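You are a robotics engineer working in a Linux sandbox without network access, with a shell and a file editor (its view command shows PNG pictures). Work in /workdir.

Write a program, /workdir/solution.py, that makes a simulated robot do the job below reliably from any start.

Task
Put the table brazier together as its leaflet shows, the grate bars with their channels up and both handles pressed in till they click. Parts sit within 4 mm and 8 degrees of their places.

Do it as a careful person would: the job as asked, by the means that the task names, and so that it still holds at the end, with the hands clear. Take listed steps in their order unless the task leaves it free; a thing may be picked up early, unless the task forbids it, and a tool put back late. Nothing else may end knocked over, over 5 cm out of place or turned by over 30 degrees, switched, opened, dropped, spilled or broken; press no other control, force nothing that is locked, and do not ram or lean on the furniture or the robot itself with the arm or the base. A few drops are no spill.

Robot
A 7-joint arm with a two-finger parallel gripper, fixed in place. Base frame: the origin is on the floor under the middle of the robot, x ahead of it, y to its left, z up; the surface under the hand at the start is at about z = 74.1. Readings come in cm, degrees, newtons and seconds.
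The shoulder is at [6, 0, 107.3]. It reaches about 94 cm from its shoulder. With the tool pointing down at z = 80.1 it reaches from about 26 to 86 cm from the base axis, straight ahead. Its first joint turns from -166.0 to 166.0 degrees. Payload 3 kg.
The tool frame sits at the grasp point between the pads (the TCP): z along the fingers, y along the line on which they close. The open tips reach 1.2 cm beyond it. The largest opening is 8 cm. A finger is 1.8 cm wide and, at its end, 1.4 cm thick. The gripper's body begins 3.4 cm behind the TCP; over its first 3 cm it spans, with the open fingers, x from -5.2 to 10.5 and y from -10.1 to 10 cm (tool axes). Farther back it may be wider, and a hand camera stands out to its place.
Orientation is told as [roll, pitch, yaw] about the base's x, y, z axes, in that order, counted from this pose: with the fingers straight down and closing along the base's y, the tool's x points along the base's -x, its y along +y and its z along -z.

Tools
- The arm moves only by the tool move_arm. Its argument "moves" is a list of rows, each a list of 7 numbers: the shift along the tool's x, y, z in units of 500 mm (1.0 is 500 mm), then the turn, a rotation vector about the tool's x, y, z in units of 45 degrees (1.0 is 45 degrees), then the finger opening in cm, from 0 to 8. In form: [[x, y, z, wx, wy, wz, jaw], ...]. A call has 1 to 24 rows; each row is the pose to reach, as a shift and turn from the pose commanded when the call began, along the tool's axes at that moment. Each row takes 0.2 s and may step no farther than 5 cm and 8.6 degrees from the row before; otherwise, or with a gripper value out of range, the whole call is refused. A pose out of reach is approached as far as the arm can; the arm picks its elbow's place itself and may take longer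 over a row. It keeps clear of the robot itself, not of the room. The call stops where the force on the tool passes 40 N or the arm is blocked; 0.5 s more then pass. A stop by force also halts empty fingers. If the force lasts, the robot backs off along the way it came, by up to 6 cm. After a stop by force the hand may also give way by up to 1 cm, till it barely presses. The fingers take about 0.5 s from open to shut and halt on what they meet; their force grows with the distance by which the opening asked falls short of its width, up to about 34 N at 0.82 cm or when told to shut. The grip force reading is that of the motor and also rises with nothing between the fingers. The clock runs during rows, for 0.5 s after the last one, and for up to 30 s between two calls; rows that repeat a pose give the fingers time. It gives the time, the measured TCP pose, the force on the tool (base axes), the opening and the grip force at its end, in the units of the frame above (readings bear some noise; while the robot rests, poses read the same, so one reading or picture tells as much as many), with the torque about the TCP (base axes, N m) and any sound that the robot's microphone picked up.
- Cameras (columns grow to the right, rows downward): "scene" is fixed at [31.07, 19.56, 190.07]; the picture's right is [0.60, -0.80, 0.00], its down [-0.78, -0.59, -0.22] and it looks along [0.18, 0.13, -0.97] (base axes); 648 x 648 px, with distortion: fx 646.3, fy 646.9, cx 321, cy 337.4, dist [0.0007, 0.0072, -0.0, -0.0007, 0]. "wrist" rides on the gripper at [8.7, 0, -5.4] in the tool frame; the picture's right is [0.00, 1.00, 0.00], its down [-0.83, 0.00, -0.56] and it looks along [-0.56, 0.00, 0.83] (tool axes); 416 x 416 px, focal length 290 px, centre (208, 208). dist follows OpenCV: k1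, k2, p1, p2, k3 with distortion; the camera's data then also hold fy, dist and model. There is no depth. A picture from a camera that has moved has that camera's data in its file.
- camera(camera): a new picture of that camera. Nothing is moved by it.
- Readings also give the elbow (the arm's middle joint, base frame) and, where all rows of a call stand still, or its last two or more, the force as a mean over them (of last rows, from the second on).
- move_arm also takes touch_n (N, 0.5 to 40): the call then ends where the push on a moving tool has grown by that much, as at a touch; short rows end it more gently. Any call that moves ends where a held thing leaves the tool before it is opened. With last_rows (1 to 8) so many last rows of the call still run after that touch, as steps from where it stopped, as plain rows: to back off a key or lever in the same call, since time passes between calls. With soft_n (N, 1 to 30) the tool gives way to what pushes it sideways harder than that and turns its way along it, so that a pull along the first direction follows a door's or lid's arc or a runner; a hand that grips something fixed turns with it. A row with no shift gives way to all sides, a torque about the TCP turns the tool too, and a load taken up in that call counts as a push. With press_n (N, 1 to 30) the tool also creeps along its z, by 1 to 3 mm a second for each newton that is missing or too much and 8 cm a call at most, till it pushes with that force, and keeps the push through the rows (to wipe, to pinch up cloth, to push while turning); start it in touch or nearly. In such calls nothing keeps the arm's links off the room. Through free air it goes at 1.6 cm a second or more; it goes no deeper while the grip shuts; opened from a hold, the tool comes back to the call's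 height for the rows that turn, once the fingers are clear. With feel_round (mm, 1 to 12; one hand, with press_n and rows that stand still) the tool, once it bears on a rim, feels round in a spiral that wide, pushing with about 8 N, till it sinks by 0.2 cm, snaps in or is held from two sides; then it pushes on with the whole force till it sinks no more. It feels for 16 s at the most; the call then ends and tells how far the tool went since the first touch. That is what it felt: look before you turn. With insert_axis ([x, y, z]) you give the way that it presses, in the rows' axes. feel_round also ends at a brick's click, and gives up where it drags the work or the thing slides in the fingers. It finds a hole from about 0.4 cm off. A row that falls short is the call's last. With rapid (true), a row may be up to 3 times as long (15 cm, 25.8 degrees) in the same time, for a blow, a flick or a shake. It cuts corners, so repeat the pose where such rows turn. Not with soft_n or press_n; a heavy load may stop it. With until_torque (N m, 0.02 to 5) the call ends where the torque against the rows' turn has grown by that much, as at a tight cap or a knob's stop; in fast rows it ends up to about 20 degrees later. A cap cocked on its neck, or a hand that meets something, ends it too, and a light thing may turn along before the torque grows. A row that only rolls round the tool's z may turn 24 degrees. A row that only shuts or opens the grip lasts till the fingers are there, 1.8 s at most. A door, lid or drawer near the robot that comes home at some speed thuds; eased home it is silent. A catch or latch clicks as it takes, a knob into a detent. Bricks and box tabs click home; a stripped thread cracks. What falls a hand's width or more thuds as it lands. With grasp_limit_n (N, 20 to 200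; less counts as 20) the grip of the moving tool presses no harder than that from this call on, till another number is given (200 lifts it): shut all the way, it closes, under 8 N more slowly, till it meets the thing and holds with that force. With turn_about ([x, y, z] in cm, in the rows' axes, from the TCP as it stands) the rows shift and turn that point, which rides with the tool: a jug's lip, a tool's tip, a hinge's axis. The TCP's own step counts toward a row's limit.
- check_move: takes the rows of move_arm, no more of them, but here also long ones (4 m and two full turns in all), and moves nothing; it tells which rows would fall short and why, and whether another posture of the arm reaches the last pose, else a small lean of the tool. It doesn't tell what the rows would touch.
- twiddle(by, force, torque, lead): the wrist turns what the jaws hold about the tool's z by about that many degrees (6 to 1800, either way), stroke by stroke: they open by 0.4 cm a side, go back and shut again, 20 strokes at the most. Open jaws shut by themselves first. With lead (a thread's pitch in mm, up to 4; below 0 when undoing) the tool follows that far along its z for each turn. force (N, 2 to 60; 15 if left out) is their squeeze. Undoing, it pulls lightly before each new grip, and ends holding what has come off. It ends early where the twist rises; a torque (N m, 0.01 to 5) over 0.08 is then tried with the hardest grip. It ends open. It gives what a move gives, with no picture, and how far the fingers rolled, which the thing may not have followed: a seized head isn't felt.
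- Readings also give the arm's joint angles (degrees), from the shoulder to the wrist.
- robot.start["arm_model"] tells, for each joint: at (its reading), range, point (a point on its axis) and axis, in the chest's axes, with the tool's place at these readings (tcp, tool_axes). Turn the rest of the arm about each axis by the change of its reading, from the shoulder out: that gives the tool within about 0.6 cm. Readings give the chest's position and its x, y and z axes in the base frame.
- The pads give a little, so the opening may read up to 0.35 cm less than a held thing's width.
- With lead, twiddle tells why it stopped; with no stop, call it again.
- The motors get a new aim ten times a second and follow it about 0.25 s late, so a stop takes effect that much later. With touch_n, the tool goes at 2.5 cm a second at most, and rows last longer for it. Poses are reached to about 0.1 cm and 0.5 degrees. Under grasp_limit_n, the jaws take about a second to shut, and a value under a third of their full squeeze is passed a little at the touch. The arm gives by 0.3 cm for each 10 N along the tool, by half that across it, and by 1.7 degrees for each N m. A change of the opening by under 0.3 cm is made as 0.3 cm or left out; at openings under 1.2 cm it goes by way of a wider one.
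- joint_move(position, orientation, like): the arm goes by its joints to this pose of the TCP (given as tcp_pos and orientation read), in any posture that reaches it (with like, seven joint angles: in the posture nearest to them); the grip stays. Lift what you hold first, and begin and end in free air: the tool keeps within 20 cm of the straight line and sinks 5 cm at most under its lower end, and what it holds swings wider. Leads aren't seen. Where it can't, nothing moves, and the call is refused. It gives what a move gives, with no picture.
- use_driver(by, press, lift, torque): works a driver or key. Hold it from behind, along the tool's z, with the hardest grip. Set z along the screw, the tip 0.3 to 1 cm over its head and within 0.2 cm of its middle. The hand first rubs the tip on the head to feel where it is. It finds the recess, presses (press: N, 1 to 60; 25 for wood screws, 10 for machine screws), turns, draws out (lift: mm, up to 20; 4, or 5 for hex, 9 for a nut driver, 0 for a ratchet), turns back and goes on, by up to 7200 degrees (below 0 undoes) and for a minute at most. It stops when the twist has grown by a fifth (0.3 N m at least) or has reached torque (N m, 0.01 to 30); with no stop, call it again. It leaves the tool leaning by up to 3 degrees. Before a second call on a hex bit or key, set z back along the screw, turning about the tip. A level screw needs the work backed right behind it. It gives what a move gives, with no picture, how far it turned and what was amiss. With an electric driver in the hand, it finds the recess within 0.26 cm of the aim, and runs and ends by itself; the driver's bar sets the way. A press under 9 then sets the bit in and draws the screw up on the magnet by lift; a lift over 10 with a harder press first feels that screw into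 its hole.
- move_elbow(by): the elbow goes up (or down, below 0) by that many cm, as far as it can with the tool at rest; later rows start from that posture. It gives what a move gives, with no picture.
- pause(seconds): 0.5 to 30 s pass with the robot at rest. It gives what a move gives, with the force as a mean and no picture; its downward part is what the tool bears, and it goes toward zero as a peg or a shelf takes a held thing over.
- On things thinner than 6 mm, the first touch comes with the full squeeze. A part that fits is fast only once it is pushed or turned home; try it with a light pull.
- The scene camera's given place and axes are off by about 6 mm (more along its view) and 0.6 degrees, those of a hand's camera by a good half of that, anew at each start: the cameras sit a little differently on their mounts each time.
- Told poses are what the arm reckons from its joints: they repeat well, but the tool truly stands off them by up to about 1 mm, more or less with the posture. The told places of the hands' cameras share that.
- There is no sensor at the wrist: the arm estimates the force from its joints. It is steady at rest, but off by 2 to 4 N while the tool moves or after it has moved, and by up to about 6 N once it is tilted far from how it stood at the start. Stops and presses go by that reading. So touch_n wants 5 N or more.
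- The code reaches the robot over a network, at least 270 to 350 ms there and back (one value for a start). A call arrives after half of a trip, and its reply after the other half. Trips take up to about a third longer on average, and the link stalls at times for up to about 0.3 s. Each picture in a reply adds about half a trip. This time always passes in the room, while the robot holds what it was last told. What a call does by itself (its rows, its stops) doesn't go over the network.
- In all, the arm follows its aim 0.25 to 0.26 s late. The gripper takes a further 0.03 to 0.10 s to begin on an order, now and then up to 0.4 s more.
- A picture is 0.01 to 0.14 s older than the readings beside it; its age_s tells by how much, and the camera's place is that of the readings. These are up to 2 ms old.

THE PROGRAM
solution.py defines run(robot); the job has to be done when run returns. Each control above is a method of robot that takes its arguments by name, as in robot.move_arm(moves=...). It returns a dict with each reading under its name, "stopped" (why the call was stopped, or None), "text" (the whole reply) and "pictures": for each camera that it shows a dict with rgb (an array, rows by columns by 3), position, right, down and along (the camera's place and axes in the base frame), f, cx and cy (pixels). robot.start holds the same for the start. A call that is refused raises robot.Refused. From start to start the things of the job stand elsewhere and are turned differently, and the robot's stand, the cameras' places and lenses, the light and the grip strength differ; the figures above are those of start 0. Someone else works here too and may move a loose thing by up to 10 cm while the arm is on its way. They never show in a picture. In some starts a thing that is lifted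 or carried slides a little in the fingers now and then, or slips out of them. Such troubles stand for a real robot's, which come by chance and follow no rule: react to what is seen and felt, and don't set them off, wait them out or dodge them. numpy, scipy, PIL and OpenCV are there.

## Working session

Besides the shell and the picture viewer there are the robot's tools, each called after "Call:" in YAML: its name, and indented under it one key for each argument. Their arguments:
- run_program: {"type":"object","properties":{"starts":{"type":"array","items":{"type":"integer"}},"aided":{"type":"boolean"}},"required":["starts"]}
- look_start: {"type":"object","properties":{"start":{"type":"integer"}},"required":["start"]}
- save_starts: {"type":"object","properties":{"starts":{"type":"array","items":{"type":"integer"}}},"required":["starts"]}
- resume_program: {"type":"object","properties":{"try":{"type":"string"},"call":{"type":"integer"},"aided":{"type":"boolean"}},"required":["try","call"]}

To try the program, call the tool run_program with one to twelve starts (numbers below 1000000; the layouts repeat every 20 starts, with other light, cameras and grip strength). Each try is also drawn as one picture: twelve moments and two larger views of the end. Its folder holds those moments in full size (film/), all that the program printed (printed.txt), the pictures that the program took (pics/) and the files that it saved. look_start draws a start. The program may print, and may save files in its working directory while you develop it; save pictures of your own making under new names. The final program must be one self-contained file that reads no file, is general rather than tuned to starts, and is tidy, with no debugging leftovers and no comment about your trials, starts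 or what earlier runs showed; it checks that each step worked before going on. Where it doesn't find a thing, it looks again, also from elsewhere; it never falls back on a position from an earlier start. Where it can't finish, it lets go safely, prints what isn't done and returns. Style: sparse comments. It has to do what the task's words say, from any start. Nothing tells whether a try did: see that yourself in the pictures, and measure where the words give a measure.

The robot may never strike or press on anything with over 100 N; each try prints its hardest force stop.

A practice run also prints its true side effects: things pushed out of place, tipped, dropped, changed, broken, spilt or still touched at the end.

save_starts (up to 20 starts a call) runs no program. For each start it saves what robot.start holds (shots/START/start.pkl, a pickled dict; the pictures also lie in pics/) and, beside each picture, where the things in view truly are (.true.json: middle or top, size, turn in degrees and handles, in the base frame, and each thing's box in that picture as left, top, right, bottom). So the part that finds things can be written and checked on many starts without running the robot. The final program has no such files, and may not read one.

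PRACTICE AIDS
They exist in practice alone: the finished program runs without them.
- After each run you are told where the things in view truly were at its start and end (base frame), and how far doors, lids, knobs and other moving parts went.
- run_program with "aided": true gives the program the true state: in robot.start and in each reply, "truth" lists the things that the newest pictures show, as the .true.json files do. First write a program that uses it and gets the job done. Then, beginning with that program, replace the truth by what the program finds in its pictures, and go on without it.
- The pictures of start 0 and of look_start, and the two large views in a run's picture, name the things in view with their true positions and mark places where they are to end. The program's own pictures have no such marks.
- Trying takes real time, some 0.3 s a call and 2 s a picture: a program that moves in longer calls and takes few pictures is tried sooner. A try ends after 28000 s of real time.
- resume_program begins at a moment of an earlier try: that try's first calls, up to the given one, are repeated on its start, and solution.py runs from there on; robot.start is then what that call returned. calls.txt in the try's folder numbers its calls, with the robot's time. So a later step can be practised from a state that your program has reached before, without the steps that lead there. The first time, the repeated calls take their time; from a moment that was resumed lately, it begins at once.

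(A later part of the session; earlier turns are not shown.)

```bash
cd /workdir; cat src/f_plan.py
```

```text
# ---------------------------------------------------------------- planning

CEILING = 22.0  # the highest TCP over the bench that keeps the wrist under the shelf
PITCHES = (0, -6, 6, -12, 12, -20, 20, -28, 28, -36, 36, 45)

FINGER_SKIN = skin([(0, 1.2), (1.44, 1.2), (1.5, -0.5), (2.6, -2.2), (2.6, -3.4), (0.9, -3.4), (0.8, -0.6),
                    (0, -0.5)], 0, 0.9, 0.3)
BODY_SKIN = np.vstack([skin([(2, -3.4), (3.2, -10), (-3.2, -10), (-2, -3.4)], 1, 10.2, 0.8),
                       skin([(-2, -4.7), (-2, -9), (-5.2, -9), (-5.2, -4.7)], 1, 1.8, 0.7),
                       skin([(9.6, -4.4), (11, -6.7), (8.6, -9), (3, -10), (7, -6.2)], 1, 2, 0.7)])


def on_tips(pitch):
    """The pose of a pitched tool whose fingertips are at the origin's level."""
    a = np.radians(pitch)
    return shift(z=1.2 * np.cos(a) + 0.4 * abs(np.sin(a))) @ turn(y=pitch) @ DOWN


class Pinch:
    """A way for the pads to lie on a part. Its frame is in the middle of their hold, z toward the hand."""

    def __init__(self, kind, depth, roll=0.0, pitch=0.0):
        self.round = kind is HANDLE or abs(pitch) == 90
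        self.tilt = np.array([roll, pitch], float)
        section = carry(turn(*-self.tilt), kind.shape.solids[0] if self.round else kind.shape.corners)
        low, high = section.min(0), section.max(0)
        self.width, self.depth = high[1] - low[1], depth
        self.frame = turn(*self.tilt) @ shift(*(low + high)[:2] / 2, high[2] - depth / 2)

    def centred(self, hold):
        """A part's pose in the tool's frame once the pads have shut on it."""
        F = hold @ self.frame
        x, y, z = (DOWN @ F)[:3, 2]
        lie = turn(y=np.degrees(np.arctan2(x, z))) @ turn(x=-np.degrees(np.arcsin(y)))
        return shift(F[0, 3], 0, F[2, 3]) @ DOWN @ lie @ inv(self.frame)


class Grip:
    """A pinch taken at a spot along the part, with the hand pitched and less than fully down."""

    def __init__(self, pinch, spot, pitch, higher):
        self.pinch, self.hand = pinch, shift(spot, 0, higher - pinch.depth / 2) @ on_tips(pitch)
        self.hold = inv(pinch.frame @ self.hand)
        self.bite, self.awkward, self.direct = pinch.depth - higher, False, True


class Handling:
    """For a kind: pinches, spots and heights to grip at, play of the open jaws, depth of its seat."""

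    def __init__(self, pinches, spots, heights, play, seat):
        self.pinches, self.spots, self.heights, self.play, self.seat = pinches, spots, heights, play, seat


def sides(kind, *pinches):
    return [Pinch(kind, depth, side * roll) for depth, roll in pinches for side in ((1, -1) if roll else (1,))]


HANDLING = {
    BRICK: Handling(sides(BRICK, (1.5, 0), (1.8, 90)), (0, 1.5, -1.5, 3, -3), (0, 0.25, 0.6), 1.2, 1.4),
    POT: Handling([Pinch(POT, 2.0)] + [Pinch(POT, 2.8, 0, a) for a in (90, -90, 180, -180)],
                  (0,), (0, 0.5, 1.0), 1.2, 0.9),
    GUTTER: Handling(sides(GUTTER, (1.35, 0), (1.8, 90), (1.5, 180)), (-4.6, 0, 4.6, -7, 7), (0, 0.4), 0.9, 1.1),
    COMB: Handling(sides(COMB, (1.9, 0), (0.42, 90)), (-1.5, 1.5, -4.5, 4.5), (0, 0.45), 1.2, 1.9),
    BAR: Handling(sides(BAR, (1.35, 0), (1.45, 48.6), (1.55, 90), (1.45, 131.4), (1.2, 180)),
                  (-2, -3.8, 0, 3.8, -8.1, 8.1), (0, 0.55), 0.26, 1.3),
    HANDLE: Handling(sides(HANDLE, *[(2.45, roll) for roll in range(0, 71, 10)]), (0, -2, 2), (0,), 1.2, 3.3)}

# How far from upright a part may be let go and still right itself.
RIGHTS_ITSELF = {BRICK: 60, POT: 35, GUTTER: 55, BAR: 30, COMB: 0, HANDLE: 0}


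class Part:
    def __init__(self, kind, pose, stray=False):
        self.kind, self.pose, self.place, self.stray = kind, pose, None, stray

    @property
    def mounted(self):
        return self.kind in STANDS and not (self.stray or self.place)

    @property
    def centre(self):
        return carry(self.pose, [0, 0, self.kind.shape.corners[:, 2].max() / 2])

    @property
    def points(self):
        return carry(self.pose, self.kind.shape.points)


class Move:
    """The hand brought in along `way` to `tool`, with the part at `pose` and a margin round the fingers."""

    def __init__(self, cost, pose, tool, opening, way=UP, margin=0.3):
        self.cost, self.pose, self.tool, self.opening = cost, pose, tool, opening
        self.way, self.margin = way, margin

    def back(self, distance):
        return shift(*distance * self.way) @ self.tool


class Place:
    def __init__(self, name, kind, pose):
        self.name, self.kind, self.pose = name, kind, pose


def places():
    """Where the parts belong in the pan's frame, in the leaflet's order."""
    steps = [(BRICK, [level([BAYS[i], MIDDLE, FLOOR], 90) for i in (0, 3, 1, 2)]),
             (POT, [level([0, DRAIN, BOARD], 90)]),
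             (GUTTER, [shift(0, DRAIN, BRACKET)]),
             (COMB, [shift(0, y, SLOT_FLOOR) for y in SLOTS]),
             (BAR, [level([x, BAR_MIDDLE, GRATE], 90) for x in range(12, -13, -3)]),
             (HANDLE, [level([x, MIDDLE, SOCKET_FLOOR], 90) for x in (-SOCKET, SOCKET)])]
    return [Place(f"{kind.name} {i + 1}" if len(poses) > 1 else kind.name, kind, T)
            for kind, poses in steps for i, T in enumerate(poses)]


PLACES = places()


def twins(kind, T):
    """The poses in which a part looks the same."""
    if kind is BRICK and T[2, 2] < -0.2:
        T = T @ shift(z=1.87) @ turn(x=180)
    return [T @ turn(z=a) for a in range(0, 360, 15 if kind is POT else 180)]


def along_pads(tool):
    """The most upward way in which open fingers slide off a part."""
    return unit(np.cross(np.cross(tool[:3, 1], UP), tool[:3, 1]))


def tipped(kind, T, angle):
    """A pose turned about the part's length (the pot: across it), with its lowest point as low as before."""
    R = shift(*kind.middle) @ (turn(y=angle) if kind is POT else turn(x=angle)) @ shift(*-kind.middle)
    corners = carry(R, kind.shape.corners)
    return T @ shift(0, -(corners[:, 1].min() + corners[:, 1].max()) / 2, -corners[:, 2].min()) @ R


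def finger_points(opening):
    one = FINGER_SKIN + [0, opening / 2, 0]
    return np.vstack([one, one * [1, -1, 1]])


class Bench:
    """What is known to stand on the bench."""

    def __init__(self, pan, leaflets):
        self.frame, self.leaflets = pan, leaflets
        self.pan, self.parts, self.stands, self.homes = Part(PAN, pan), [], [], []
        self.failed, self.pulls, self.may_drag = [], {kind: [] for kind in KIT}, True

    def others(self, part):
        return [p for p in [self.pan] + self.parts if p is not part]

    def lacks(self, kind):
        return sum(p.kind is kind for p in self.parts) < KIT[kind]

    def occupant(self, place):
        return next((p for p in self.parts if p.place is place), None)

    def assign(self, part):
        """Gives a part the place that it sits in, if there is one."""
        part.place = None
        for place in (p for p in PLACES if p.kind is part.kind and not self.occupant(p)):
            ideal = Part(part.kind, self.pan.pose @ place.pose)
            turns = [untwist(inv(ideal.pose) @ T)[3:] for T in twins(part.kind, part.pose)]
            angle = tilt_of(part.pose) if part.kind is POT else np.linalg.norm(turns, axis=1).min()
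            if np.linalg.norm(part.centre - ideal.centre) < 0.33 and angle < 5:
                part.place, part.pose, part.stray = place, ideal.pose, False
        return part.place

    def over_pan(self, part):
        return (abs(carry(inv(self.pan.pose), part.centre)[:2]) < (16, 11)).all()

    def move_pan(self, pose):
        change = pose @ inv(self.pan.pose)
        for part in [self.pan] + [p for p in self.parts if p.place]:
            part.pose = change @ part.pose

    def screens(self, part):
        """The things that may hide a part."""
        near = [p for p in self.others(part) + self.stands if part is None
                or np.linalg.norm((p.pose - part.pose)[:2, 3]) < p.kind.half[0] + part.kind.half[0] + 8]
        return [(p.kind.shape, p.pose) for p in near if p.kind.shape]

    def before_leaflets(self, points):
        x, y, z = carry(inv(self.frame), points).T
        return 0.94 * (np.interp(x, *self.leaflets) - y) + 0.34 * z

    def may_be_part(self, lines):
        """Which lines are over the bench, and not in its plane or that of the trays."""
        x, y, z = carry(inv(self.frame), lines).T
        flat = (z.max(0) < 0.25) | (abs(z - TRAY).max(0) < 0.2)
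        return ((abs(x) < 65) & (y > -36) & (z > -0.3) & (z < 20) & (self.before_leaflets(lines) > 0.8)).all(0) & ~flat

    def can_lie(self, part):
        """Whether a part in this pose neither floats nor runs through something."""
        points, base = part.points, self.frame[2, 3]
        spine = carry(part.pose, part.kind.middle + np.linspace(-0.9, 0.9, 30)[:, None] * [part.kind.half[0], 0, 0])
        cuts = PAN.shape.gap(carry(inv(self.pan.pose), spine)).min() < 0 or any(
            (abs(carry(inv(p.pose), spine) - p.kind.middle) < (*p.kind.half, min(1, p.kind.height / 2))).all(1).any()
            for p in self.parts if p is not part)
        return not cuts and points[:, 2].min() > base - 0.5 and self.distances(points, part).min() < 0.8

    def ground(self, part):
        """The level of the trays, or of the bench if the part lies on that."""
        low = part.points[:, 2].min() if part else np.inf
        return self.frame[2, 3] + TRAY * (low > self.frame[2, 3] + TRAY / 2)

    def distances(self, points, part=None):
        """From each point to the nearest thing but the part."""
        gaps = np.minimum(points[:, 2] - self.ground(part) + 0.3, self.before_leaflets(points))
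        centre, low = points.mean(0), points[:, 2].min()
        for other in self.others(part) + self.stands:
            if (np.linalg.norm(other.pose[:2, 3] - centre[:2]) > other.kind.half[0] + (40 if other is self.pan else 18)
                    or other.pose[2, 3] + other.kind.height + 4 < low):
                continue
            local = carry(inv(other.pose), points)
            for middle, half in other.kind.blocks:
                out = abs(local - middle) - half
                worst = out.max(1)
                near = worst < gaps
                gaps[near] = np.minimum(gaps[near], np.minimum(worst[near], 0)
                                        + np.linalg.norm(np.maximum(out[near], 0), axis=1))
        return gaps

    def room(self, tool, opening, part=None):
        """The clearance of the fingers, and that of the rest of the hand and wrist."""
        flange = tool[:3, 3] - 20.7 * tool[:3, 2]
        side = unit(np.cross(tool[:3, 2], flange - SHOULDER))
        wrist = flange + 8.8 * np.cross(tool[:3, 2], side)
        balls = [tool[:3, 3] - d * tool[:3, 2] for d in (13, 17, 21)] + [wrist + d * side for d in (-6, 0, 6)]
        fingers = finger_points(opening)
        gaps = self.distances(np.vstack([carry(tool, np.vstack([fingers, BODY_SKIN])), balls]), part)
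        gaps[-6:] -= [5.5] * 3 + [6.5] * 3
        return gaps[:len(fingers)].min(), gaps[len(fingers):].min()

    def effort(self, move, part, limit):
        """How awkward a move is; infinite if it can't be made within the limit."""
        far, twisted = max(stretch(move.tool), stretch(move.back(2))), abs(wrist_turn(move.tool))
        cost = move.cost + tilt_of(move.tool @ DOWN) / 10 + max(0, far - 67.5) ** 2 / 3 + max(0, twisted - 70) / 30
        cost += 4 * sum(np.linalg.norm((T - move.tool)[:3, 3]) < 1.2 for T in self.failed)
        if far > REACH or twisted > 156 or cost >= limit:
            return np.inf
        fingers = body = np.inf
        for lift in (0, 1, 2.5, 4.5, 7):
            pose = above(move.back(min(lift, 2.5)), max(0, lift - 2.5))
            fingers, body = np.minimum((fingers, body), self.room(pose, move.opening, part))
            lack = move.margin - fingers
            tight = 10 * max(0, lack) + 20 * max(0, lack - 0.3) + 4 * max(0, 0.9 - body)
            if fingers < -0.4 or body < 0.3 or cost + tight >= limit:
                return np.inf
        return cost + tight

    def picks(self, part, grip):
        """Moves that take a part with this grip. Pads that come askew turn the part square."""
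        pinch, full, ground = grip.pinch, max(HANDLING[part.kind].play, part.stray), self.ground(part)
        most = 8 if pinch.round or part.kind is POT else 40 if part.kind is COMB else 30
        strain = 40 if part.kind is COMB and part.mounted else 12
        margin = -0.1 if part.kind is BAR and part.mounted else 0.3 if part.mounted else 0.5
        for T in twins(part.kind, part.pose):
            F = T @ pinch.frame
            plumb = -np.degrees(np.arctan2(F[2, 1], F[2, 2]))
            for roll in [0] * int(abs(plumb) > 6) + list(plumb + np.arange(-60, 61, 4)):
                if abs(roll) > most:
                    continue
                tool = F @ turn(x=roll) @ grip.hand
                if stretch(tool) > REACH or tool[2, 2] > -0.4:
                    continue
                askew = abs(np.sin(np.radians(roll))) * (abs(roll) > 3 and not pinch.round)
                for play in {full, min(full, 0.4)}:
                    opening = pinch.width + play + askew * pinch.depth
                    lift = max(0, ground + 0.1 - carry(tool, finger_points(opening))[:, 2].min())
                    if grip.bite - lift - askew * pinch.width / 2 > 0.45 * pinch.depth:
                        cost = strain * askew + 5 * lift + full - play
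                        yield Move(cost, T, above(tool, lift), opening, along_pads(tool), margin)

    def puts(self, part, goal, hold, pinch):
        """Moves that set a part, held so, into its place, or so little over it that it drops in."""
        kind, offsets = part.kind, [(0, 0, 0)]
        if kind is BAR:
            beside = [(inv(goal) @ p.pose)[1, 3] for p in self.others(part) if p.kind is BAR and p.place]
            away = -sum(np.sign(y) for y in beside if abs(y) < 4)
            offsets = [(y * away, y * abs(away) + z, 0) for y in (0.5, 0.62) for z in (0, 0.4, 0.8, 1.1)]
        elif kind is COMB:
            offsets = [(0, 0, 0), (0, 0.3, 0), (0, 0.6, 0)]
        elif kind is BRICK:
            offsets = [(0, z + abs(roll) / 26, roll) for z in (0, 0.15, 0.3) for roll in (0, 4, -4, 8, -8)]
        for y, z, roll in offsets:
            for T in twins(kind, goal @ shift(0, y, z) @ turn(x=roll)):
                tool = T @ inv(hold)
                way = along_pads(tool) if kind is HANDLE else UP
                yield Move(z + 6 * max(0, z - 1) + abs(roll) / 8, T, tool, pinch.width + 0.1, way)

    def easiest(self, moves, part, limit=np.inf):
        best = np.inf, None
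        for move in sorted(moves, key=lambda m: m.cost + abs(wrist_turn(m.tool)) / 100):
            cost = self.effort(move, part, min(limit, best[0]))
            if cost < best[0]:
                best = cost, move
        return best

    def plan(self, part, goal, limit=np.inf):
        """The grip with which a part is best taken, and put at the goal or else laid down more upright."""
        limit, best = self.best_grip(part, lambda hold, pinch: self.puts(part, goal, hold, pinch), True, limit)
        if part.stray and limit > 12:
            rests = self.rests(part, goal)
            limit, other = self.best_grip(part, lambda *held: self.lays(rests, *held), False, limit)
            best = other or best
        return limit, best

    def best_grip(self, part, endings, direct, limit):
        handling, best = HANDLING[part.kind], None
        pinches = [p for p in handling.pinches if not direct or abs(p.tilt).sum() <= (90 if p.round else 0)]
        for pitch, pinch, higher, (rank, spot) in itertools.product(
                PITCHES, pinches, handling.heights, enumerate(handling.spots)):
            cost = 0.6 * rank + 5 * higher + (0 if direct else 8)
            if cost + abs(pitch) / 10 < limit:
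                grip = Grip(pinch, spot, pitch, higher)
                taking = self.easiest(self.picks(part, grip), part, limit - cost)[0]
                cost, grip.awkward, grip.direct = cost + taking, taking > (25 if part.stray else 8), direct
                if cost < limit:
                    cost += self.easiest(endings(grip.hold, pinch), part, limit - cost)[0]
                if cost < limit:
                    limit, best = cost, grip
        return limit, best

    def rests(self, part, goal):
        """Poses in which a part can be laid down for a new grip, each with what it leaves to do."""
        kind, pan = part.kind, self.pan.pose
        spots = [p.pose @ turn(z=yaw) for p in self.homes if p.kind is BRICK for yaw in (0, 90)]
        if kind is BAR:
            spots = [p.pose for p in self.homes if p.kind is BAR] + [pan @ p.pose for p in PLACES if p.kind is BAR]
        elif kind is GUTTER:
            spots += [pan @ level([x, MIDDLE, RIM], 90) for x in (-10.5, -8.4, 8.4, 10.5)]
        angles = (90, -90) if kind in (COMB, HANDLE) else range(-130, 131, 10) if kind is not BRICK else range(-60, 61, 10)
        rests = [(abs(angle) / 8 + 10 * (abs(angle) > RIGHTS_ITSELF[kind]), tipped(kind, T, angle))
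                 for T in spots if self.is_free(part, T) for angle in angles]
        if kind is COMB:
            for ledge in (level([-15.3, MIDDLE, RIM], -90), level([0, DRAIN - 1.1, BRACKET + 1.8], 0)):
                before, part.pose = part.pose, tipped(COMB, pan @ ledge, 90)
                cost = self.best_grip(part, lambda hold, pinch: self.puts(part, goal, hold, pinch), True, 40)[0]
                rests.append((cost / 4, part.pose))
                part.pose = before
        return [(cost, S) for cost, T in rests for S in ([T] if kind is POT else twins(kind, T))]

    def is_free(self, part, T):
        spine = carry(T, part.kind.middle + np.linspace(-1, 1, 30)[:, None] * [part.kind.half[0], 0, 0])
        others = [p.points for p in self.parts if p is not part and (p.kind is part.kind or not p.place)]
        return all(np.linalg.norm(spine[:, None] - p, axis=2).min() > part.kind.half[1] + 0.8 for p in others)

    def lays(self, rests, hold, pinch):
        """Moves that let a part, held so, go at one of these rests or a little over it."""
        opening = pinch.width + 0.6
        for cost, T in rests:
            tool = T @ inv(hold)
            if tool[2, 2] < -0.34:
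                yield from (Move(cost + 2 * z, above(T, z), above(tool, z), opening, along_pads(tool))
                            for z in (0.1, 0.5, 1.0))

    def sweeping(self, part, tools, opening, way):
        """The easiest move to one of these tool poses from which the hand can go on this way."""
        limit, best = 9, None
        for tool in sorted(tools, key=lambda T: tilt_of(T @ DOWN) + abs(wrist_turn(T)) / 8):
            moves = [Move(0, part.pose, shift(*t * way) @ tool, opening, margin=0.5) for t in (0, 0.5, 1)]
            cost = max(self.effort(move, part, limit) for move in moves)
            if cost < limit:
                limit, best = cost, moves[0]
        return best

    def pushing(self, part, way):
        """The move that sets the fingertips behind a part, to push it this way."""
        along, points, tools = unit(way), part.points, []
        if part.kind is not POT and 0.3 < abs(along @ part.pose[:3, 0]) < 0.8:
            return None
        opening = 4.0 if np.ptp(points @ np.cross(along, UP)) > 8 else 1.2
        spot = [*part.centre[:2], points[:, 2].min() + min(0.45, np.ptp(points[:, 2]) / 3)]
        for flip, pitch in itertools.product((0, 180), (0, 12, -12, 24, -24, 36, -36)):
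            tool = level(spot, np.degrees(np.arctan2(way[1], way[0])) + flip) @ on_tips(pitch)
            tips = carry(tool, finger_points(opening))
            gap = (points @ along).min() - (tips[tips[:, 2] < points[:, 2].max() + 1] @ along).max()
            tools.append(shift(*(gap - 0.4) * along) @ tool)
        return self.sweeping(part, tools, opening, way)

    def dragging(self, part, way):
        """The move that sets the shut fingers on top of a brick, to take it along this way."""
        tools = [level(carry(part.pose, [0, 0, 1]) + UP, yaw) @ on_tips(pitch)
                 for yaw in range(0, 360, 15) for pitch in (0, 12, -12, 24)]
        return self.sweeping(part, tools, 0.5, way) if part.kind is BRICK and self.may_drag else None

    def clearing(self, part, goal, limit, means):
        """How to slide a part to where it is easier to take: the move to it, and the way."""
        start, points, best = part.pose, part.points, None
        gaps = np.minimum(0.3, self.distances(points, part)) - 0.1 - 0.3 * part.stray
        for length, angle in itertools.product((6, 9, 3), range(0, 360, 45)):
            way = length * turn(z=yaw_of(start) + angle)[:3, 0]
            x, y, _ = carry(inv(self.frame), part.centre + way)
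            if length / 3 >= limit or abs(x) > 42 or y < -22:
                continue
            if all((self.distances(points + t * way, part) > gaps).all() for t in np.linspace(0.1, 1, length + 1)):
                move = means(part, way)
                part.pose = shift(*way) @ start
                cost = length / 3 + self.plan(part, goal, limit - length / 3)[0] if move else np.inf
                part.pose = start
                if cost < limit:
                    limit, best = cost, (move, way)
        return best

    def tray_pull(self, part):
        """How to draw a part's tray a little nearer: the move onto the tray, and the way."""
        part = max((p for p in self.parts if p.kind is part.kind and p.mounted),
                   key=lambda p: np.linalg.norm(p.centre - SHOULDER))
        along, across = part.pose[:3, :2].T[::1 if part.kind is HANDLE else -1] * [1, 1, 0]
        along = along * np.sign(along @ (SHOULDER - part.centre))
        across = across * np.sign(across @ (part.centre - self.pan.centre)) * (part.kind is HANDLE)
        for distance in (4, 1.9) if part.kind is COMB else (14, 17, 10, 7):
            spot = np.r_[part.centre[:2], self.frame[2, 3] + TRAY + 0.1] + distance * along + 5 * across
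            tools = [level(spot, yaw_of(part.pose) + yaw) @ on_tips(pitch)
                     for yaw in range(0, 360, 15) for pitch in (0, 12, -12, 24, -24, 36)]
            if move := self.sweeping(part, tools, 0.5, 0 * along):
                return move, 4.2 * along
        return None
```

```bash
cd /workdir; cat src/a_geom.py src/b_parts.py src/e_arm.py
```

```text
"""Assembles the table brazier: bricks, grease pot, gutter, combs, grate bars, handles.

Every part is found by fitting the edges of a solid model to the pictures.
Lengths are in cm, angles in degrees, poses are 4x4 matrices in the base frame.
"""
import collections
import contextlib
import copy
import itertools

import cv2
import numpy as np
from scipy.ndimage import grey_erosion, grey_opening
from scipy.spatial import ConvexHull
from scipy.spatial.transform import Rotation

UP = np.array([0.0, 0.0, 1.0])


# ---------------------------------------------------------------- poses

def shift(x=0.0, y=0.0, z=0.0):
    T = np.eye(4)
    T[:3, 3] = x, y, z
    return T


def turn(x=0.0, y=0.0, z=0.0):
    T = np.eye(4)
    T[:3, :3] = Rotation.from_rotvec([x, y, z], degrees=True).as_matrix()
    return T


def twist(d):
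    return shift(*d[:3]) @ turn(*d[3:])


def untwist(T):
    return np.r_[T[:3, 3], Rotation.from_matrix(T[:3, :3]).as_rotvec(degrees=True)]


def inv(T):
    return np.linalg.inv(T)


def carry(T, points):
    return np.asarray(points, float) @ T[:3, :3].T + T[:3, 3]


def unit(v):
    return v / np.maximum(np.linalg.norm(v, axis=-1, keepdims=True), 1e-12)


def first(row):
    return row[0]


def wrap(angle, period=360.0):
    return (angle + period / 2) % period - period / 2


def yaw_of(T):
    return np.degrees(np.arctan2(T[1, 0], T[0, 0]))


def tilt_of(T):
    return np.degrees(np.arccos(np.clip(T[2, 2], -1, 1)))


def level(position, yaw):
    return shift(*position) @ turn(z=yaw)


def above(T, height):
    return shift(z=height) @ T


# ---------------------------------------------------------------- solid models

def span(a):
    return (-a, a) if np.isscalar(a) else a


def box(x, y, z):
    return np.array(list(itertools.product(span(x), span(y), span(z))), float)


def prism(outline, axis, extent):
    return np.array([np.insert(np.array(p, float), axis, e) for e in span(extent) for p in outline])


def rod(radius, axis, extent, at=(0, 0), sides=24):
    a = np.arange(sides) * 2 * np.pi / sides
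    return prism(np.c_[np.cos(a), np.sin(a)] * radius + at, axis, extent)


def hoop(radius, z, at=(0, 0), sides=24):
    a = np.arange(sides + 1) * 2 * np.pi / sides
    radius = radius / np.cos(np.pi / sides)
    return np.c_[at[0] + radius * np.cos(a), at[1] + radius * np.sin(a), np.full(sides + 1, z)]


def skin(outline, axis, extent, step):
    """Points all over the sides of a prism."""
    loop = np.array(outline + outline[:1], float)
    rim = np.vstack([np.linspace(a, b, int(np.linalg.norm(b - a) / step) + 1, endpoint=False)
                     for a, b in zip(loop, loop[1:])])
    layers = np.linspace(-extent, extent, int(2 * extent / step) + 2)
    return np.vstack([np.insert(rim, axis, e, axis=1) for e in layers])


def both_ends(solids):
    return [s * [side, 1, 1] for s in solids for side in (1, -1)]


class Shape:
    """A union of convex solids, with points along its edges. Lines lie on faces that look up."""

    def __init__(self, solids, lines=(), blind=(), step=0.4):
        self.solids = list(solids) + list(blind)
        hulls = [ConvexHull(s) for s in self.solids]
        self.planes = [np.unique(h.equations.round(6), axis=0) for h in hulls]
        self.bounds = np.array([[s.min(0), s.max(0)] for s in self.solids])
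        self.corners = np.vstack(list(solids) + list(lines))
        edges, base = [], 0
        for solid, hull in zip(solids, hulls):
            normal = hull.equations[:, :3]
            for f, others in enumerate(hull.neighbors):
                for k, g in enumerate(others):
                    if f < g and normal[f] @ normal[g] < 0.9999:
                        i, j = np.delete(hull.simplices[f], k) + base
                        edges.append((i, j, normal[f], normal[g], False))
            base += len(solid)
        for line in lines:
            edges += [(base + i, base + i + 1, UP, UP, True) for i in range(len(line) - 1)]
            base += len(line)
        rows = []
        for i, j, a, b, drawn in edges:
            n = max(1, round(np.linalg.norm(self.corners[j] - self.corners[i]) / step))
            rows += [(i, j, (k + 0.5) / n, drawn, *a, *b) for k in range(n)]
        self._keep(np.array(rows))
        self._keep(self.rows[self._creased() | (self.rows[:, 3] > 0)])

    def _keep(self, rows):
        self.rows = rows
        a, b = self.corners[rows[:, 0].astype(int)], self.corners[rows[:, 1].astype(int)]
        self.points = a + (b - a) * rows[:, 2:3]
        self.tangents = unit(b - a)
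        self.left, self.right = rows[:, 4:7], rows[:, 7:10]
        self.round = ((self.left * self.right).sum(1) > 0.95) & (rows[:, 3] == 0)

    def _creased(self):
        a = (np.arange(36)[:, None, None] + 0.37) * np.pi / 18
        ring = np.cos(a) * self.left + np.sin(a) * np.cross(self.tangents, self.left)
        filled = (self.gap((self.points + 0.01 * ring).reshape(-1, 3)) < 0).reshape(36, -1).sum(0)
        return np.where(self.round, filled < 20, (abs(filled - 18) > 1) & (filled < 34))

    def gap(self, points):
        """About how far the points are outside the shape; below zero inside."""
        return np.min([(points @ p[:, :3].T + p[:, 3]).max(1) for p in self.planes], axis=0)

    def hides(self, points, eye, grown=-0.01):
        hidden = np.zeros(len(points), bool)
        rays = eye - points
        rays[abs(rays) < 1e-9] = 1e-9
        for planes, (low, high) in zip(self.planes, self.bounds):
            a, b = (low - grown - points) / rays, (high + grown - points) / rays
            enter, leave = np.minimum(a, b).max(1), np.maximum(a, b).min(1)
            near = np.flatnonzero(~hidden & (np.maximum(enter, 0) < np.minimum(leave, 1)))
            if len(near):
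                rate = rays[near] @ planes[:, :3].T + 1e-12
                t = (grown - planes[:, 3] - points[near] @ planes[:, :3].T) / rate
                enter, leave = np.where(rate < 0, t, 0).max(1), np.where(rate > 0, t, 1).min(1)
                hidden[near] = np.maximum(enter, 0) < np.minimum(leave, 1)
        return hidden

    def facing(self, eye):
        """The edge points seen from the eye, with the outward direction of those on the outline."""
        rays = unit(eye - self.points)
        a, b = (rays * self.left).sum(1), (rays * self.right).sum(1)
        index = np.flatnonzero((a * b < 0) | (~self.round & (np.minimum(a, b) > 0)))
        index = index[~self.hides(self.points[index], eye)]
        out = unit(np.cross(self.tangents, rays))[index]
        out *= np.sign((out * (self.left + self.right)[index]).sum(1))[:, None]
        beside = self.points[index] + 0.08 * out
        out[self.hides(beside - 30 * rays[index], beside + 30 * rays[index], 0.0)] = 0
        return index, out


# ---------------------------------------------------------------- the kit
# The pan's frame: on the bench under the middle of its board, x to the right, y to the back.
# A part's frame: the middle of its foot, x along its length.

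BOARD, FLOOR, RIM, TRAY = 2.0, 5.9, 9.9, 0.9
MIDDLE, DRAIN = 2.28, -7.92
BAYS = (-9.3, -3.1, 3.1, 9.3)
SLOTS, SLOT_FLOOR = (MIDDLE + 5.9, MIDDLE - 5.9), 8.1
BRACKET, SOCKET, SOCKET_FLOOR = 7.8, 14.6, 6.65
NOTCH, GRATE, BAR_MIDDLE, GRIP = 2.42, 10.55, 1.29, 7.6


def pan_shape():
    front, back, walls = MIDDLE - 7.3, MIDDLE + 7.3, (5.55, RIM)
    whole = [box(15.58, 10.63, (0, 1.83)), box(13.6, (front + 0.3, back - 0.3), (5.55, FLOOR)),
             box(13.6, (front, front + 0.3), walls), box(13.6, (back - 0.3, back), walls),
             rod(2.37, 2, (1.83, 2.63), (0, DRAIN))]
    half = [box((13.6, 13.9), (front, back), walls), box((10.8, 12.9), (DRAIN - 1.55, front), (7.4, BRACKET)),
            box((12.65, 12.9), (DRAIN - 1.33, DRAIN + 1.33), (BRACKET, 8.7))]
    lines = [hoop(2.06, 2.63, (0, DRAIN))]
    for s in (-1, 1):
        half += [rod(0.71, 2, (6.47, RIM), (SOCKET, MIDDLE + 4 * s)),
                 box((10.8, 12.9), (DRAIN + 1.33 * s, DRAIN + 1.55 * s), (BRACKET, 8.7))]
        for y in SLOTS:
            cheek = [(0.3, FLOOR), (0.75, FLOOR), (0.75, RIM), (0.46, RIM), (0.3, RIM - 0.4)]
            half.append(prism([(y + s * a, b) for a, b in cheek], 0, (12.85, 13.6)))
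        for x in BAYS[2:]:
            half += [box((x + 2.37 * s, x + 2.57 * s), (MIDDLE - 5.38, MIDDLE + 5.38), (FLOOR, 6.4)),
                     box((x - 2.37, x + 2.37), (MIDDLE + 5.18 * s, MIDDLE + 5.38 * s), (FLOOR, 6.4))]
    half += [box((12.85, 13.6), (y - 0.3, y + 0.3), (FLOOR, SLOT_FLOOR)) for y in SLOTS]
    return Shape(whole + both_ends(half), lines, step=0.6)


def comb_shape():
    teeth = [prism([(x - 1.27, NOTCH), (min(x + 1.27, 13.5), NOTCH), (min(x + 0.22, 13.5), 3.47),
                    (x - 0.22, 3.47)], 1, 0.25) for x in np.arange(1.5, 14, 3)]
    return Shape([box(13.5, 0.25, (0, NOTCH))] + both_ends(teeth))


def bar_shape():
    side = [prism([(0.17, 0), (0.85, 0.6), (0.7, 0.7), (0.14, 0.13)], 0, 9.5),
            prism([(0.85, 0.6), (0.85, 1.47), (0.7, 1.47), (0.7, 0.7)], 0, 9.5)]
    keel = prism([(0.17, 0), (0.14, 0.13), (-0.14, 0.13), (-0.17, 0)], 0, 9.5)
    return Shape(side + [s * [1, -1, 1] for s in side] + [keel])


def gutter_shape():
    walls = [box(12.5, (0.91 * s, 1.2 * s), (0.27, 1.77)) for s in (-1, 1)]
    return Shape([box(12.5, 1.2, (0, 0.27))] + walls + both_ends([box((12.21, 12.5), 0.91, (0.27, 1.77))]))


def handle_shape():
    grip = np.vstack([rod(1.05, 0, 4.57, (0, GRIP)), rod(0.92, 0, 4.69, (0, GRIP))])
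    leg = np.vstack([rod(0.3, 2, (0.24, GRIP), (4, 0)), rod(0.13, 2, (0, 1), (4, 0))])
    return Shape([grip] + both_ends([leg]))


def bright(r, g, b):
    return np.log(r + g + 40) / 0.25


def dark(r, g, b):
    return -np.log(2 * r + g + 40) / 0.5


def blue(r, g, b):
    return (b - r) / (r + b + 30) / 0.35


def grey(r, g, b):
    return -abs(b - r) / (r + b + 30) / 0.15


def orange(r, g, b):
    return (np.minimum(r, 1.4 * g) - b) / (r + b + 60) / 0.14


class Kind:
    """A kind of part: its model, the tint that sets it off, its bounding blocks and footprint."""

    def __init__(self, name, shape, tint, half, height, blocks=None):
        self.name, self.shape, self.tint, self.half, self.height = name, shape, tint, half, height
        self.cue = None if tint is bright else tint
        self.middle = np.array([0, 0, GRIP if tint is orange else height / 2])
        blocks = blocks or [box(*half, (0, height))]
        self.blocks = np.array([[(b.max(0) + b.min(0)) / 2, (b.max(0) - b.min(0)) / 2] for b in blocks])
        if half[0] == half[1]:
            a = np.arange(48) * np.pi / 24
            self.rim = np.c_[np.cos(a), np.sin(a), np.cos(a), np.sin(a)] * [*half, 1 / 48, 1 / 48]
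        else:
            ends = min(0.4, 2 * half[1] / half[0])
            self.rim = np.array([row for t in np.linspace(-0.95, 0.95, 60) for s in (-1, 1) for row in (
                [t * half[0], s * half[1], 0, s * (1 - ends) / 120],
                [s * half[0], t * half[1], s * ends / 120, 0])])

    def plain(self):
        """The same kind, to be seen against any ground."""
        other = copy.copy(self)
        other.cue = None
        return other


PAN = Kind("pan", pan_shape(), dark, (13.9, 7.3), RIM, [
    box(15.7, 10.75, (0, BOARD)), box(13.9, (MIDDLE - 7.3, MIDDLE + 7.3), (0, FLOOR + 0.3)),
    box(13.9, (MIDDLE - 7.3, MIDDLE - 7), (0, RIM)), box(13.9, (MIDDLE + 7, MIDDLE + 7.3), (0, RIM)),
    *both_ends([box((13.6, 15.3), (MIDDLE - 7.3, MIDDLE + 7.3), (0, RIM)),
                box((10.8, 12.9), (DRAIN - 1.55, MIDDLE - 7.3), (7.4, 8.7))])])
BRICK = Kind("firebrick", Shape([box(5, 2.2, (0, 1.87))]), bright, (5, 2.2), 2.0)
POT = Kind("grease pot", Shape([rod(1.9, 2, (0.05, 3.17))], [hoop(1.58, 3.17)]), blue, (1.9, 1.9), 3.2)
GUTTER = Kind("gutter", gutter_shape(), blue, (12.5, 1.2), 1.8)
COMB = Kind("comb", comb_shape(), dark, (13.5, 0.25), 3.45)
BAR = Kind("grate bar", bar_shape(), grey, (9.5, 0.85), 1.5)
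HANDLE = Kind("handle", handle_shape(), orange, (4.69, 1.0), GRIP + 1.05)
KIT = {BRICK: 4, POT: 1, GUTTER: 1, COMB: 2, BAR: 9, HANDLE: 2}

# What parts stand in on their trays, in the part's frame, and how high over the bench if not on the tray.
STANDS = {BAR: Kind("rack", None, None, (6.6, 2.1), 1.1, both_ends([box((5.4, 6.6), 2.1, (-1.2, 1.1))])),
          COMB: Kind("blocks", None, None, (11, 0.9), 1.6, both_ends([box((8.4, 11), 0.9, (0, 1.6))])),
          HANDLE: Kind("pegs", Shape(both_ends([rod(0.75, 2, (0, 3), (4, 0))])), None, (4.7, 0.7), 3.0,
                       both_ends([box((3.3, 4.7), 0.7, (0, 3))]))}
STANDING = {BAR: 2.1}

FINGER = Shape([box(0.86, (0, 0.938), (-0.53, 0.99)), box(0.86, (0.95, 1.44), (-0.53, 0.99))],
               blind=[prism([(0.8, -0.56), (1.6, -0.56), (1.5, -2.2), (2.7, -2.2)], 0, 0.9),
                      box(1.3, (0.9, 2.7), (-4, -2))], step=0.15)


# ---------------------------------------------------------------- the arm

DOWN = turn(y=180)
SHOULDER = np.array([6.0, 0.0, 107.3])
REACH = 71.2


class Mishap(Exception):
    """A step did not go as planned."""


class Upset(Mishap):
    """Things near the hand may have moved."""


class Slip(Upset):
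    """The part has left the fingers."""


class Stuck(Mishap):
    """The arm can't get there in its present posture."""


def azimuth(point):
    return np.degrees(np.arctan2(point[1] - SHOULDER[1], point[0] - SHOULDER[0]))


def from_flange(T):
    return (SHOULDER - T[:3, 3]) @ T[:3, :3] + [0, 0, 20.7]


def wrist_turn(T):
    """How far the last joint is from the middle of its range."""
    x, y, _ = from_flange(T)
    return wrap(np.degrees(np.arctan2(y, x)) - 45)


def stretch(T):
    """The distance from the shoulder to the wrist."""
    x, y, z = from_flange(T)
    return np.hypot(z, np.hypot(x, y) - 8.8)


def heading_of(T):
    """The tool's turn about the plumb line, counted on as the wrist winds."""
    R = T @ DOWN
    guess = wrist_turn(T) + azimuth(T[:3, 3]) + 45
    return guess + wrap(np.degrees(np.arctan2(R[1, 0] - R[0, 1], R[0, 0] + R[1, 1])) - guess)


def between(A, B, shares):
    """Tool poses on the way from A to B, turning the way that the wrist allows."""
    a, b = (np.r_[T[:3, 3], heading_of(T), untwist(turn(z=-heading_of(T)) @ T @ DOWN)[3:]] for T in (A, B))
    return [level(v[:3], v[3]) @ turn(*v[4:]) @ DOWN for v in (a + t * (b - a) for t in shares)]


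def looking(target, yaw, slant, distance):
    """The tool pose whose camera looks at a point, heading `yaw` and `slant` off the plumb line."""
    camera = level(target, yaw) @ turn(y=34.2 - slant) @ DOWN @ shift(*-MOUNT[:3, 3]) @ MOUNT
    return camera @ shift(z=-distance) @ inv(MOUNT)


class Arm:
    def __init__(self, robot):
        self.robot, self.jaw, self.heard = robot, 8.0, ""
        self.note(robot.start)
        self.aim = self.pose

    def note(self, reading):
        self.reading, self.opening = reading, reading["opening"]
        self.heard += str(reading.get("heard") or "")
        self.force = np.array(reading.get("mean force", reading["force"]))
        self.pose = shift(*reading["tcp_pos"])
        self.pose[:3, :3] = Rotation.from_euler("xyz", reading["orientation"], degrees=True).as_matrix()
        self.pose = self.pose @ DOWN

    def send(self, poses, jaws=None, **options):
        back = inv(self.aim)
        rows = [[*map(float, untwist(back @ T) / [50, 50, 50, 45, 45, 45]), float(jaw)]
                for T, jaw in zip(poses, jaws or [self.jaw] * len(poses))]
        self.note(self.robot.move_arm(moves=rows, **options))
        self.jaw = rows[-1][6]
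        miss = untwist(inv(poses[-1]) @ self.pose)
        stopped = self.reading["stopped"]
        log_move(self, len(rows), miss, options)  #dev
        # Joint friction leaves small misses; making up for more than half of one overshoots.
        self.aim = self.pose if stopped or np.linalg.norm(miss[:3]) > 1 else poses[-1] @ twist(miss / 2)
        if stopped and "left the tool" in stopped:
            raise Slip("the part slipped out of the fingers")
        if np.linalg.norm(miss / [1, 1, 1, 5, 5, 5]) > 0.4 and any("out of reach" in key for key in self.reading):
            raise Stuck("the arm fell short")
        return stopped

    def follow(self, *targets, jaw=None, pace=4.4):
        """Goes through free air by way of the targets, slowing down at each."""
        self.jaw = self.jaw if jaw is None else jaw
        rows, last = [], self.aim
        for target in targets:
            way = between(last, target, np.linspace(0, 1, 5))
            step = untwist(inv(way[0]) @ way[1]) * 4
            need = max(np.linalg.norm(step[:3]) / pace, np.linalg.norm(step[3:]) / 8)
            speeds = np.r_[0.35, 0.7, np.ones(max(0, int(np.ceil(need - 2)))), 0.7, 0.35] if need > 0.2 else [1]
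            leg = between(last, target, np.cumsum(speeds) / np.sum(speeds))
            if rows and len(rows[-1]) + len(leg) <= 24:
                rows[-1] += leg
            else:
                rows += [leg[i:i + 24] for i in range(0, len(leg), 24)]
            last = target
        for call in rows:
            if self.send(call):
                raise Upset("the hand met something on its way")

    def feel(self, target, speed, force):
        """Goes straight to the target; true if something was touched on the way."""
        n = int(np.clip(np.ceil(np.linalg.norm((target - self.aim)[:3, 3]) / speed / 0.2), 1, 24))
        return self.send(between(self.aim, target, np.arange(1, n + 1) / n), touch_n=force)

    def unwind(self, top):
        """Goes up to free air in front of the robot, and into the plain posture with the elbow up."""
        heading = azimuth(self.pose[:3, 3])
        home = level([*SHOULDER[:2], top + 4], heading) @ shift(44) @ DOWN
        with contextlib.suppress(self.robot.Refused):
            self.note(self.robot.move_elbow(by=15))
        for target in (above(self.aim, top - self.aim[2, 3]), home):
            with contextlib.suppress(Stuck):
                self.follow(target, pace=3)
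        if self.pose[2, 3] > top - 1:
            with contextlib.suppress(self.robot.Refused):
                self.note(self.robot.joint_move(position=home[:3, 3].tolist(), orientation=[0, 0, heading],
                                                like=[heading, -5, 0, 143, 0, 42, 0]))
        self.aim = self.pose

    def rub(self, way, force):
        """Presses down on what the fingertips touch and takes it along; gives the way gone."""
        start = self.pose
        for _ in range(3):
            left = way - (self.aim - start)[:3, 3] * [1, 1, 0]
            steps = np.r_[np.zeros(4), np.linspace(0, 1, 20)]
            if not self.send([shift(*t * left) @ self.aim for t in steps], press_n=force):
                break
        self.aim = self.pose
        return (self.pose - start)[:3, 3] * [1, 1, 0]

    def wriggle(self):
        """Feels round, pressing lightly downward, till what is held sinks in."""
        self.send([self.aim] * 3, press_n=8, feel_round=2, insert_axis=[float(c) for c in -self.aim[2, :3]])
        self.aim = self.pose

    def grip(self, jaw):
        if self.send([self.aim] * 2, [jaw] * 2):
            self.send([self.aim] * 2, [jaw] * 2)

    def squeezes(self):
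        return self.jaw == 0 and self.opening > 0.2 and self.reading["grip_force"] > 5
```

```bash
cd /workdir; cat build.py ed.py lg.sh sm.py; ls dev; cat dev/drop.py; python3 build.py final; wc solution.py
```

```text
import glob,sys,re
# build.py dev|final [extra files...]
mode=sys.argv[1]
text=''.join(open(f).read() for f in sorted(glob.glob('/workdir/src/*.py')))
if mode=='final': text=''.join(l for l in text.splitlines(True) if not l.rstrip().endswith('#dev'))
else:
    text+=open('/workdir/dev/log.py').read()
    for f in sys.argv[2:]:
        if ':' in f:
            import pickle,base64
            d,n=f.split(':');fh=open(glob.glob('/workdir/runs/'+d)[0]+'/states.pkl','rb');S=[]
            while True:
                try: S.append(pickle.load(fh))
                except EOFError: break
            st=[s for s in S if s['n']<=int(n)][-1];print('resume at call',st['n'],'placed',sum(p[2] is not None for p in st['parts']))
            st.setdefault('homes',[p[:2] for p in S[0]['parts']])
            text+='RESUME=%r\n'%base64.b64encode(pickle.dumps(st))
        else: text+=open(f).read()
compile(text,'s','exec')
open('/workdir/solution.py','w').write(text);print(len(text.splitlines()),'lines')
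def edit(path,*pairs):
    path='/workdir/src/'+path if '/' not in path else path
    s=open(path).read()
    for a,b in zip(pairs[::2],pairs[1::2]):
        assert s.count(a)==1,(s.count(a),a)
        s=s.replace(a,b)
    open(path,'w').write(s)
def block(path,start,end,new):
    path='/workdir/src/'+path if '/' not in path else path
    s=open(path).read();i=s.index(start);j=s.index(end,i+1) if end else len(s)
    open(path,'w').write(s[:i]+new+s[j:])
#!/bin/bash
# lg.sh run from to [m]
f=$(ls -d /workdir/runs/$1)/log.txt
if [ -z "$4" ]; then sed -n "/===== $2/,/===== $3/p" $f | grep -v "mv#\|cand\| pan pan\|TRUTH" | sed 's/  */ /g; s/\[ /[/g' | cut -c1-150
else sed -n "/===== $2/,/===== $3/p" $f | grep -v "cand\|TRUTH" | sed 's/ q \[.*el [0-9]*//; s/  */ /g; s/\[ /[/g; s/the force on the tool changed by as much as was ask.*/touch/' | cut -c1-220; fi
import sys,glob,re
import numpy as np
Q={}
for d in sorted(glob.glob('/workdir/runs/'+sys.argv[1])):
    out=[];cur='';n=0;t=0;last=''
    def add(s):
        global last
        if out and out[-1].endswith(s): return
        out.append((f'[{cur}] ' if cur!=last else '')+f'#{n} {s}');last=cur
    for l in open(d+'/log.txt'):
        if l.startswith('====='): cur=l[6:].strip().replace('grate ','').replace('fire','').replace('grease ','')
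        m=re.search(r'#(\d+)',l)
        if m: n=m.group(1)
        if l.startswith('MISHAP') and not(out and 'DROP' in out[-1]): add(l[7:60].strip())
        m=re.search(r'#\d+ (\w+) (.*) moved \[(.*?)\] support ([\d.]+)',l)
        if m:
            v=np.array(m.group(3).split(),float);Q.setdefault((m.group(1),m.group(2)),[]).append(float(m.group(4)))
            if m.group(1)=='hold' and(abs(v[0])>.3 or abs(v[2])>.25 or abs(v[4])>2.5): add(f'slide {v[0]:.1f},{v[2]:.1f},{v[4]:.0f}')
            if m.group(1)=='pan' and(abs(v[:2]).max()>.2 or abs(v[5])>.7): add(f'pan {v[0]:.1f},{v[1]:.1f},{v[5]:.1f}')
        if l.startswith('seated') and float(l.split()[1])>(.95 if 'bar' in cur else 1.5 if 'handle' in cur else .3): add(f'high {l.split()[1]}'+'w'*('wrig' in l))
        if l.startswith('placed'):
            v=np.array(re.search(r'\[(.*?)\]',l).group(1).split(),float)
            if np.linalg.norm(v[:3])>.25 or abs(v[3:5]).max()>3 or 'False' in l: add(f'off {v[:4].round(1).tolist()}'+' unseen'*('False' in l))
        if 'heard' in l and "'snap'" not in l: add(l.split("heard':")[-1].strip(" '}\n")[:20])
        if 'passed its limit' in l: add('FORCE '+l.split('limit at ')[1][:5]+l.split('jaw')[1][:22].split(' q')[0])
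        if l.startswith('TRUTH'): bad=re.findall(r'([a-z]+)\[([^]]*)\] t([3-9]|[1-9]\d+)\b',l);[add('TILT %s %s'%(b[0],b[2])) for b in bad]
        if l.startswith('NOTE') and not l.startswith('NOTE review') and not re.match(r'NOTE sign.* (0.[7-9]|[1-9].)\d*$',l): add(re.sub(' +',' ',l[5:90].strip()))
    print(d.split('/')[-1],f'(end {cur} #{n})','|','; '.join(out)[:int(sys.argv[3]) if sys.argv[3:] else 900])
if sys.argv[2:3]==['q']:
    for k in sorted(Q): print(k,len(Q[k]),np.percentile(Q[k],[0,5,50]).round(2),end='; ')
D.json
D2.json
base0.py
cal.pkl
cands.pkl
collect.py
dimfit.py
drop.py
e1.py
e2.py
e3.py
e4.py
e5.py
e6.py
e7.py
e8.py
e9.py
lib.py
log.py
pans.pkl
rev.py
reviewed.pkl
skip.py
stock.pkl

# harness: lets go of the held part somewhere on its way, to practise the recovery
RNG = None
DROPS = {"left": None}
_send, _pick = Arm.send, Job.pick
def pick(self, part, grip):
    global RNG
    DROPS["job"] = self
    RNG = RNG or np.random.default_rng(int(self.robot.start["pictures"]["wrist"]["rgb"].sum()) if self.robot.start.get("pictures") else 1)
    DROPS["left"] = RNG.integers(8, 24) if RNG.random() < CHANCE[part.kind] and not part.stray else None
    return _pick(self, part, grip)
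def send(self, poses, jaws=None, **options):
    job = DROPS.get("job")
    if job and job.held and DROPS["left"] is not None and not jaws and not options:
        k = DROPS["left"]
        if k < len(poses):
            DROPS["left"] = None
            poses = (list(poses) + [poses[-1]] * 3)[:k + 3]
            _send(self, poses, [self.jaw] * k + [min(8, self.opening + 0.6)] * 3)
            log("NOTE DROP", job.held.kind.name, carry(inv(job.bench.pan.pose), poses[k][:3, 3]).round())
            raise Slip("the part slipped out of the fingers")
        DROPS["left"] -= len(poses)
    elif job and job.held and options: DROPS["left"] = None
    return _send(self, poses, jaws, **options)
Arm.send, Job.pick = send, pick
CHANCE = {BRICK: .15, POT: .6, GUTTER: .6, COMB: .2, BAR: .35, HANDLE: .6}
1951 lines
 1951 11997 94015 solution.py
```

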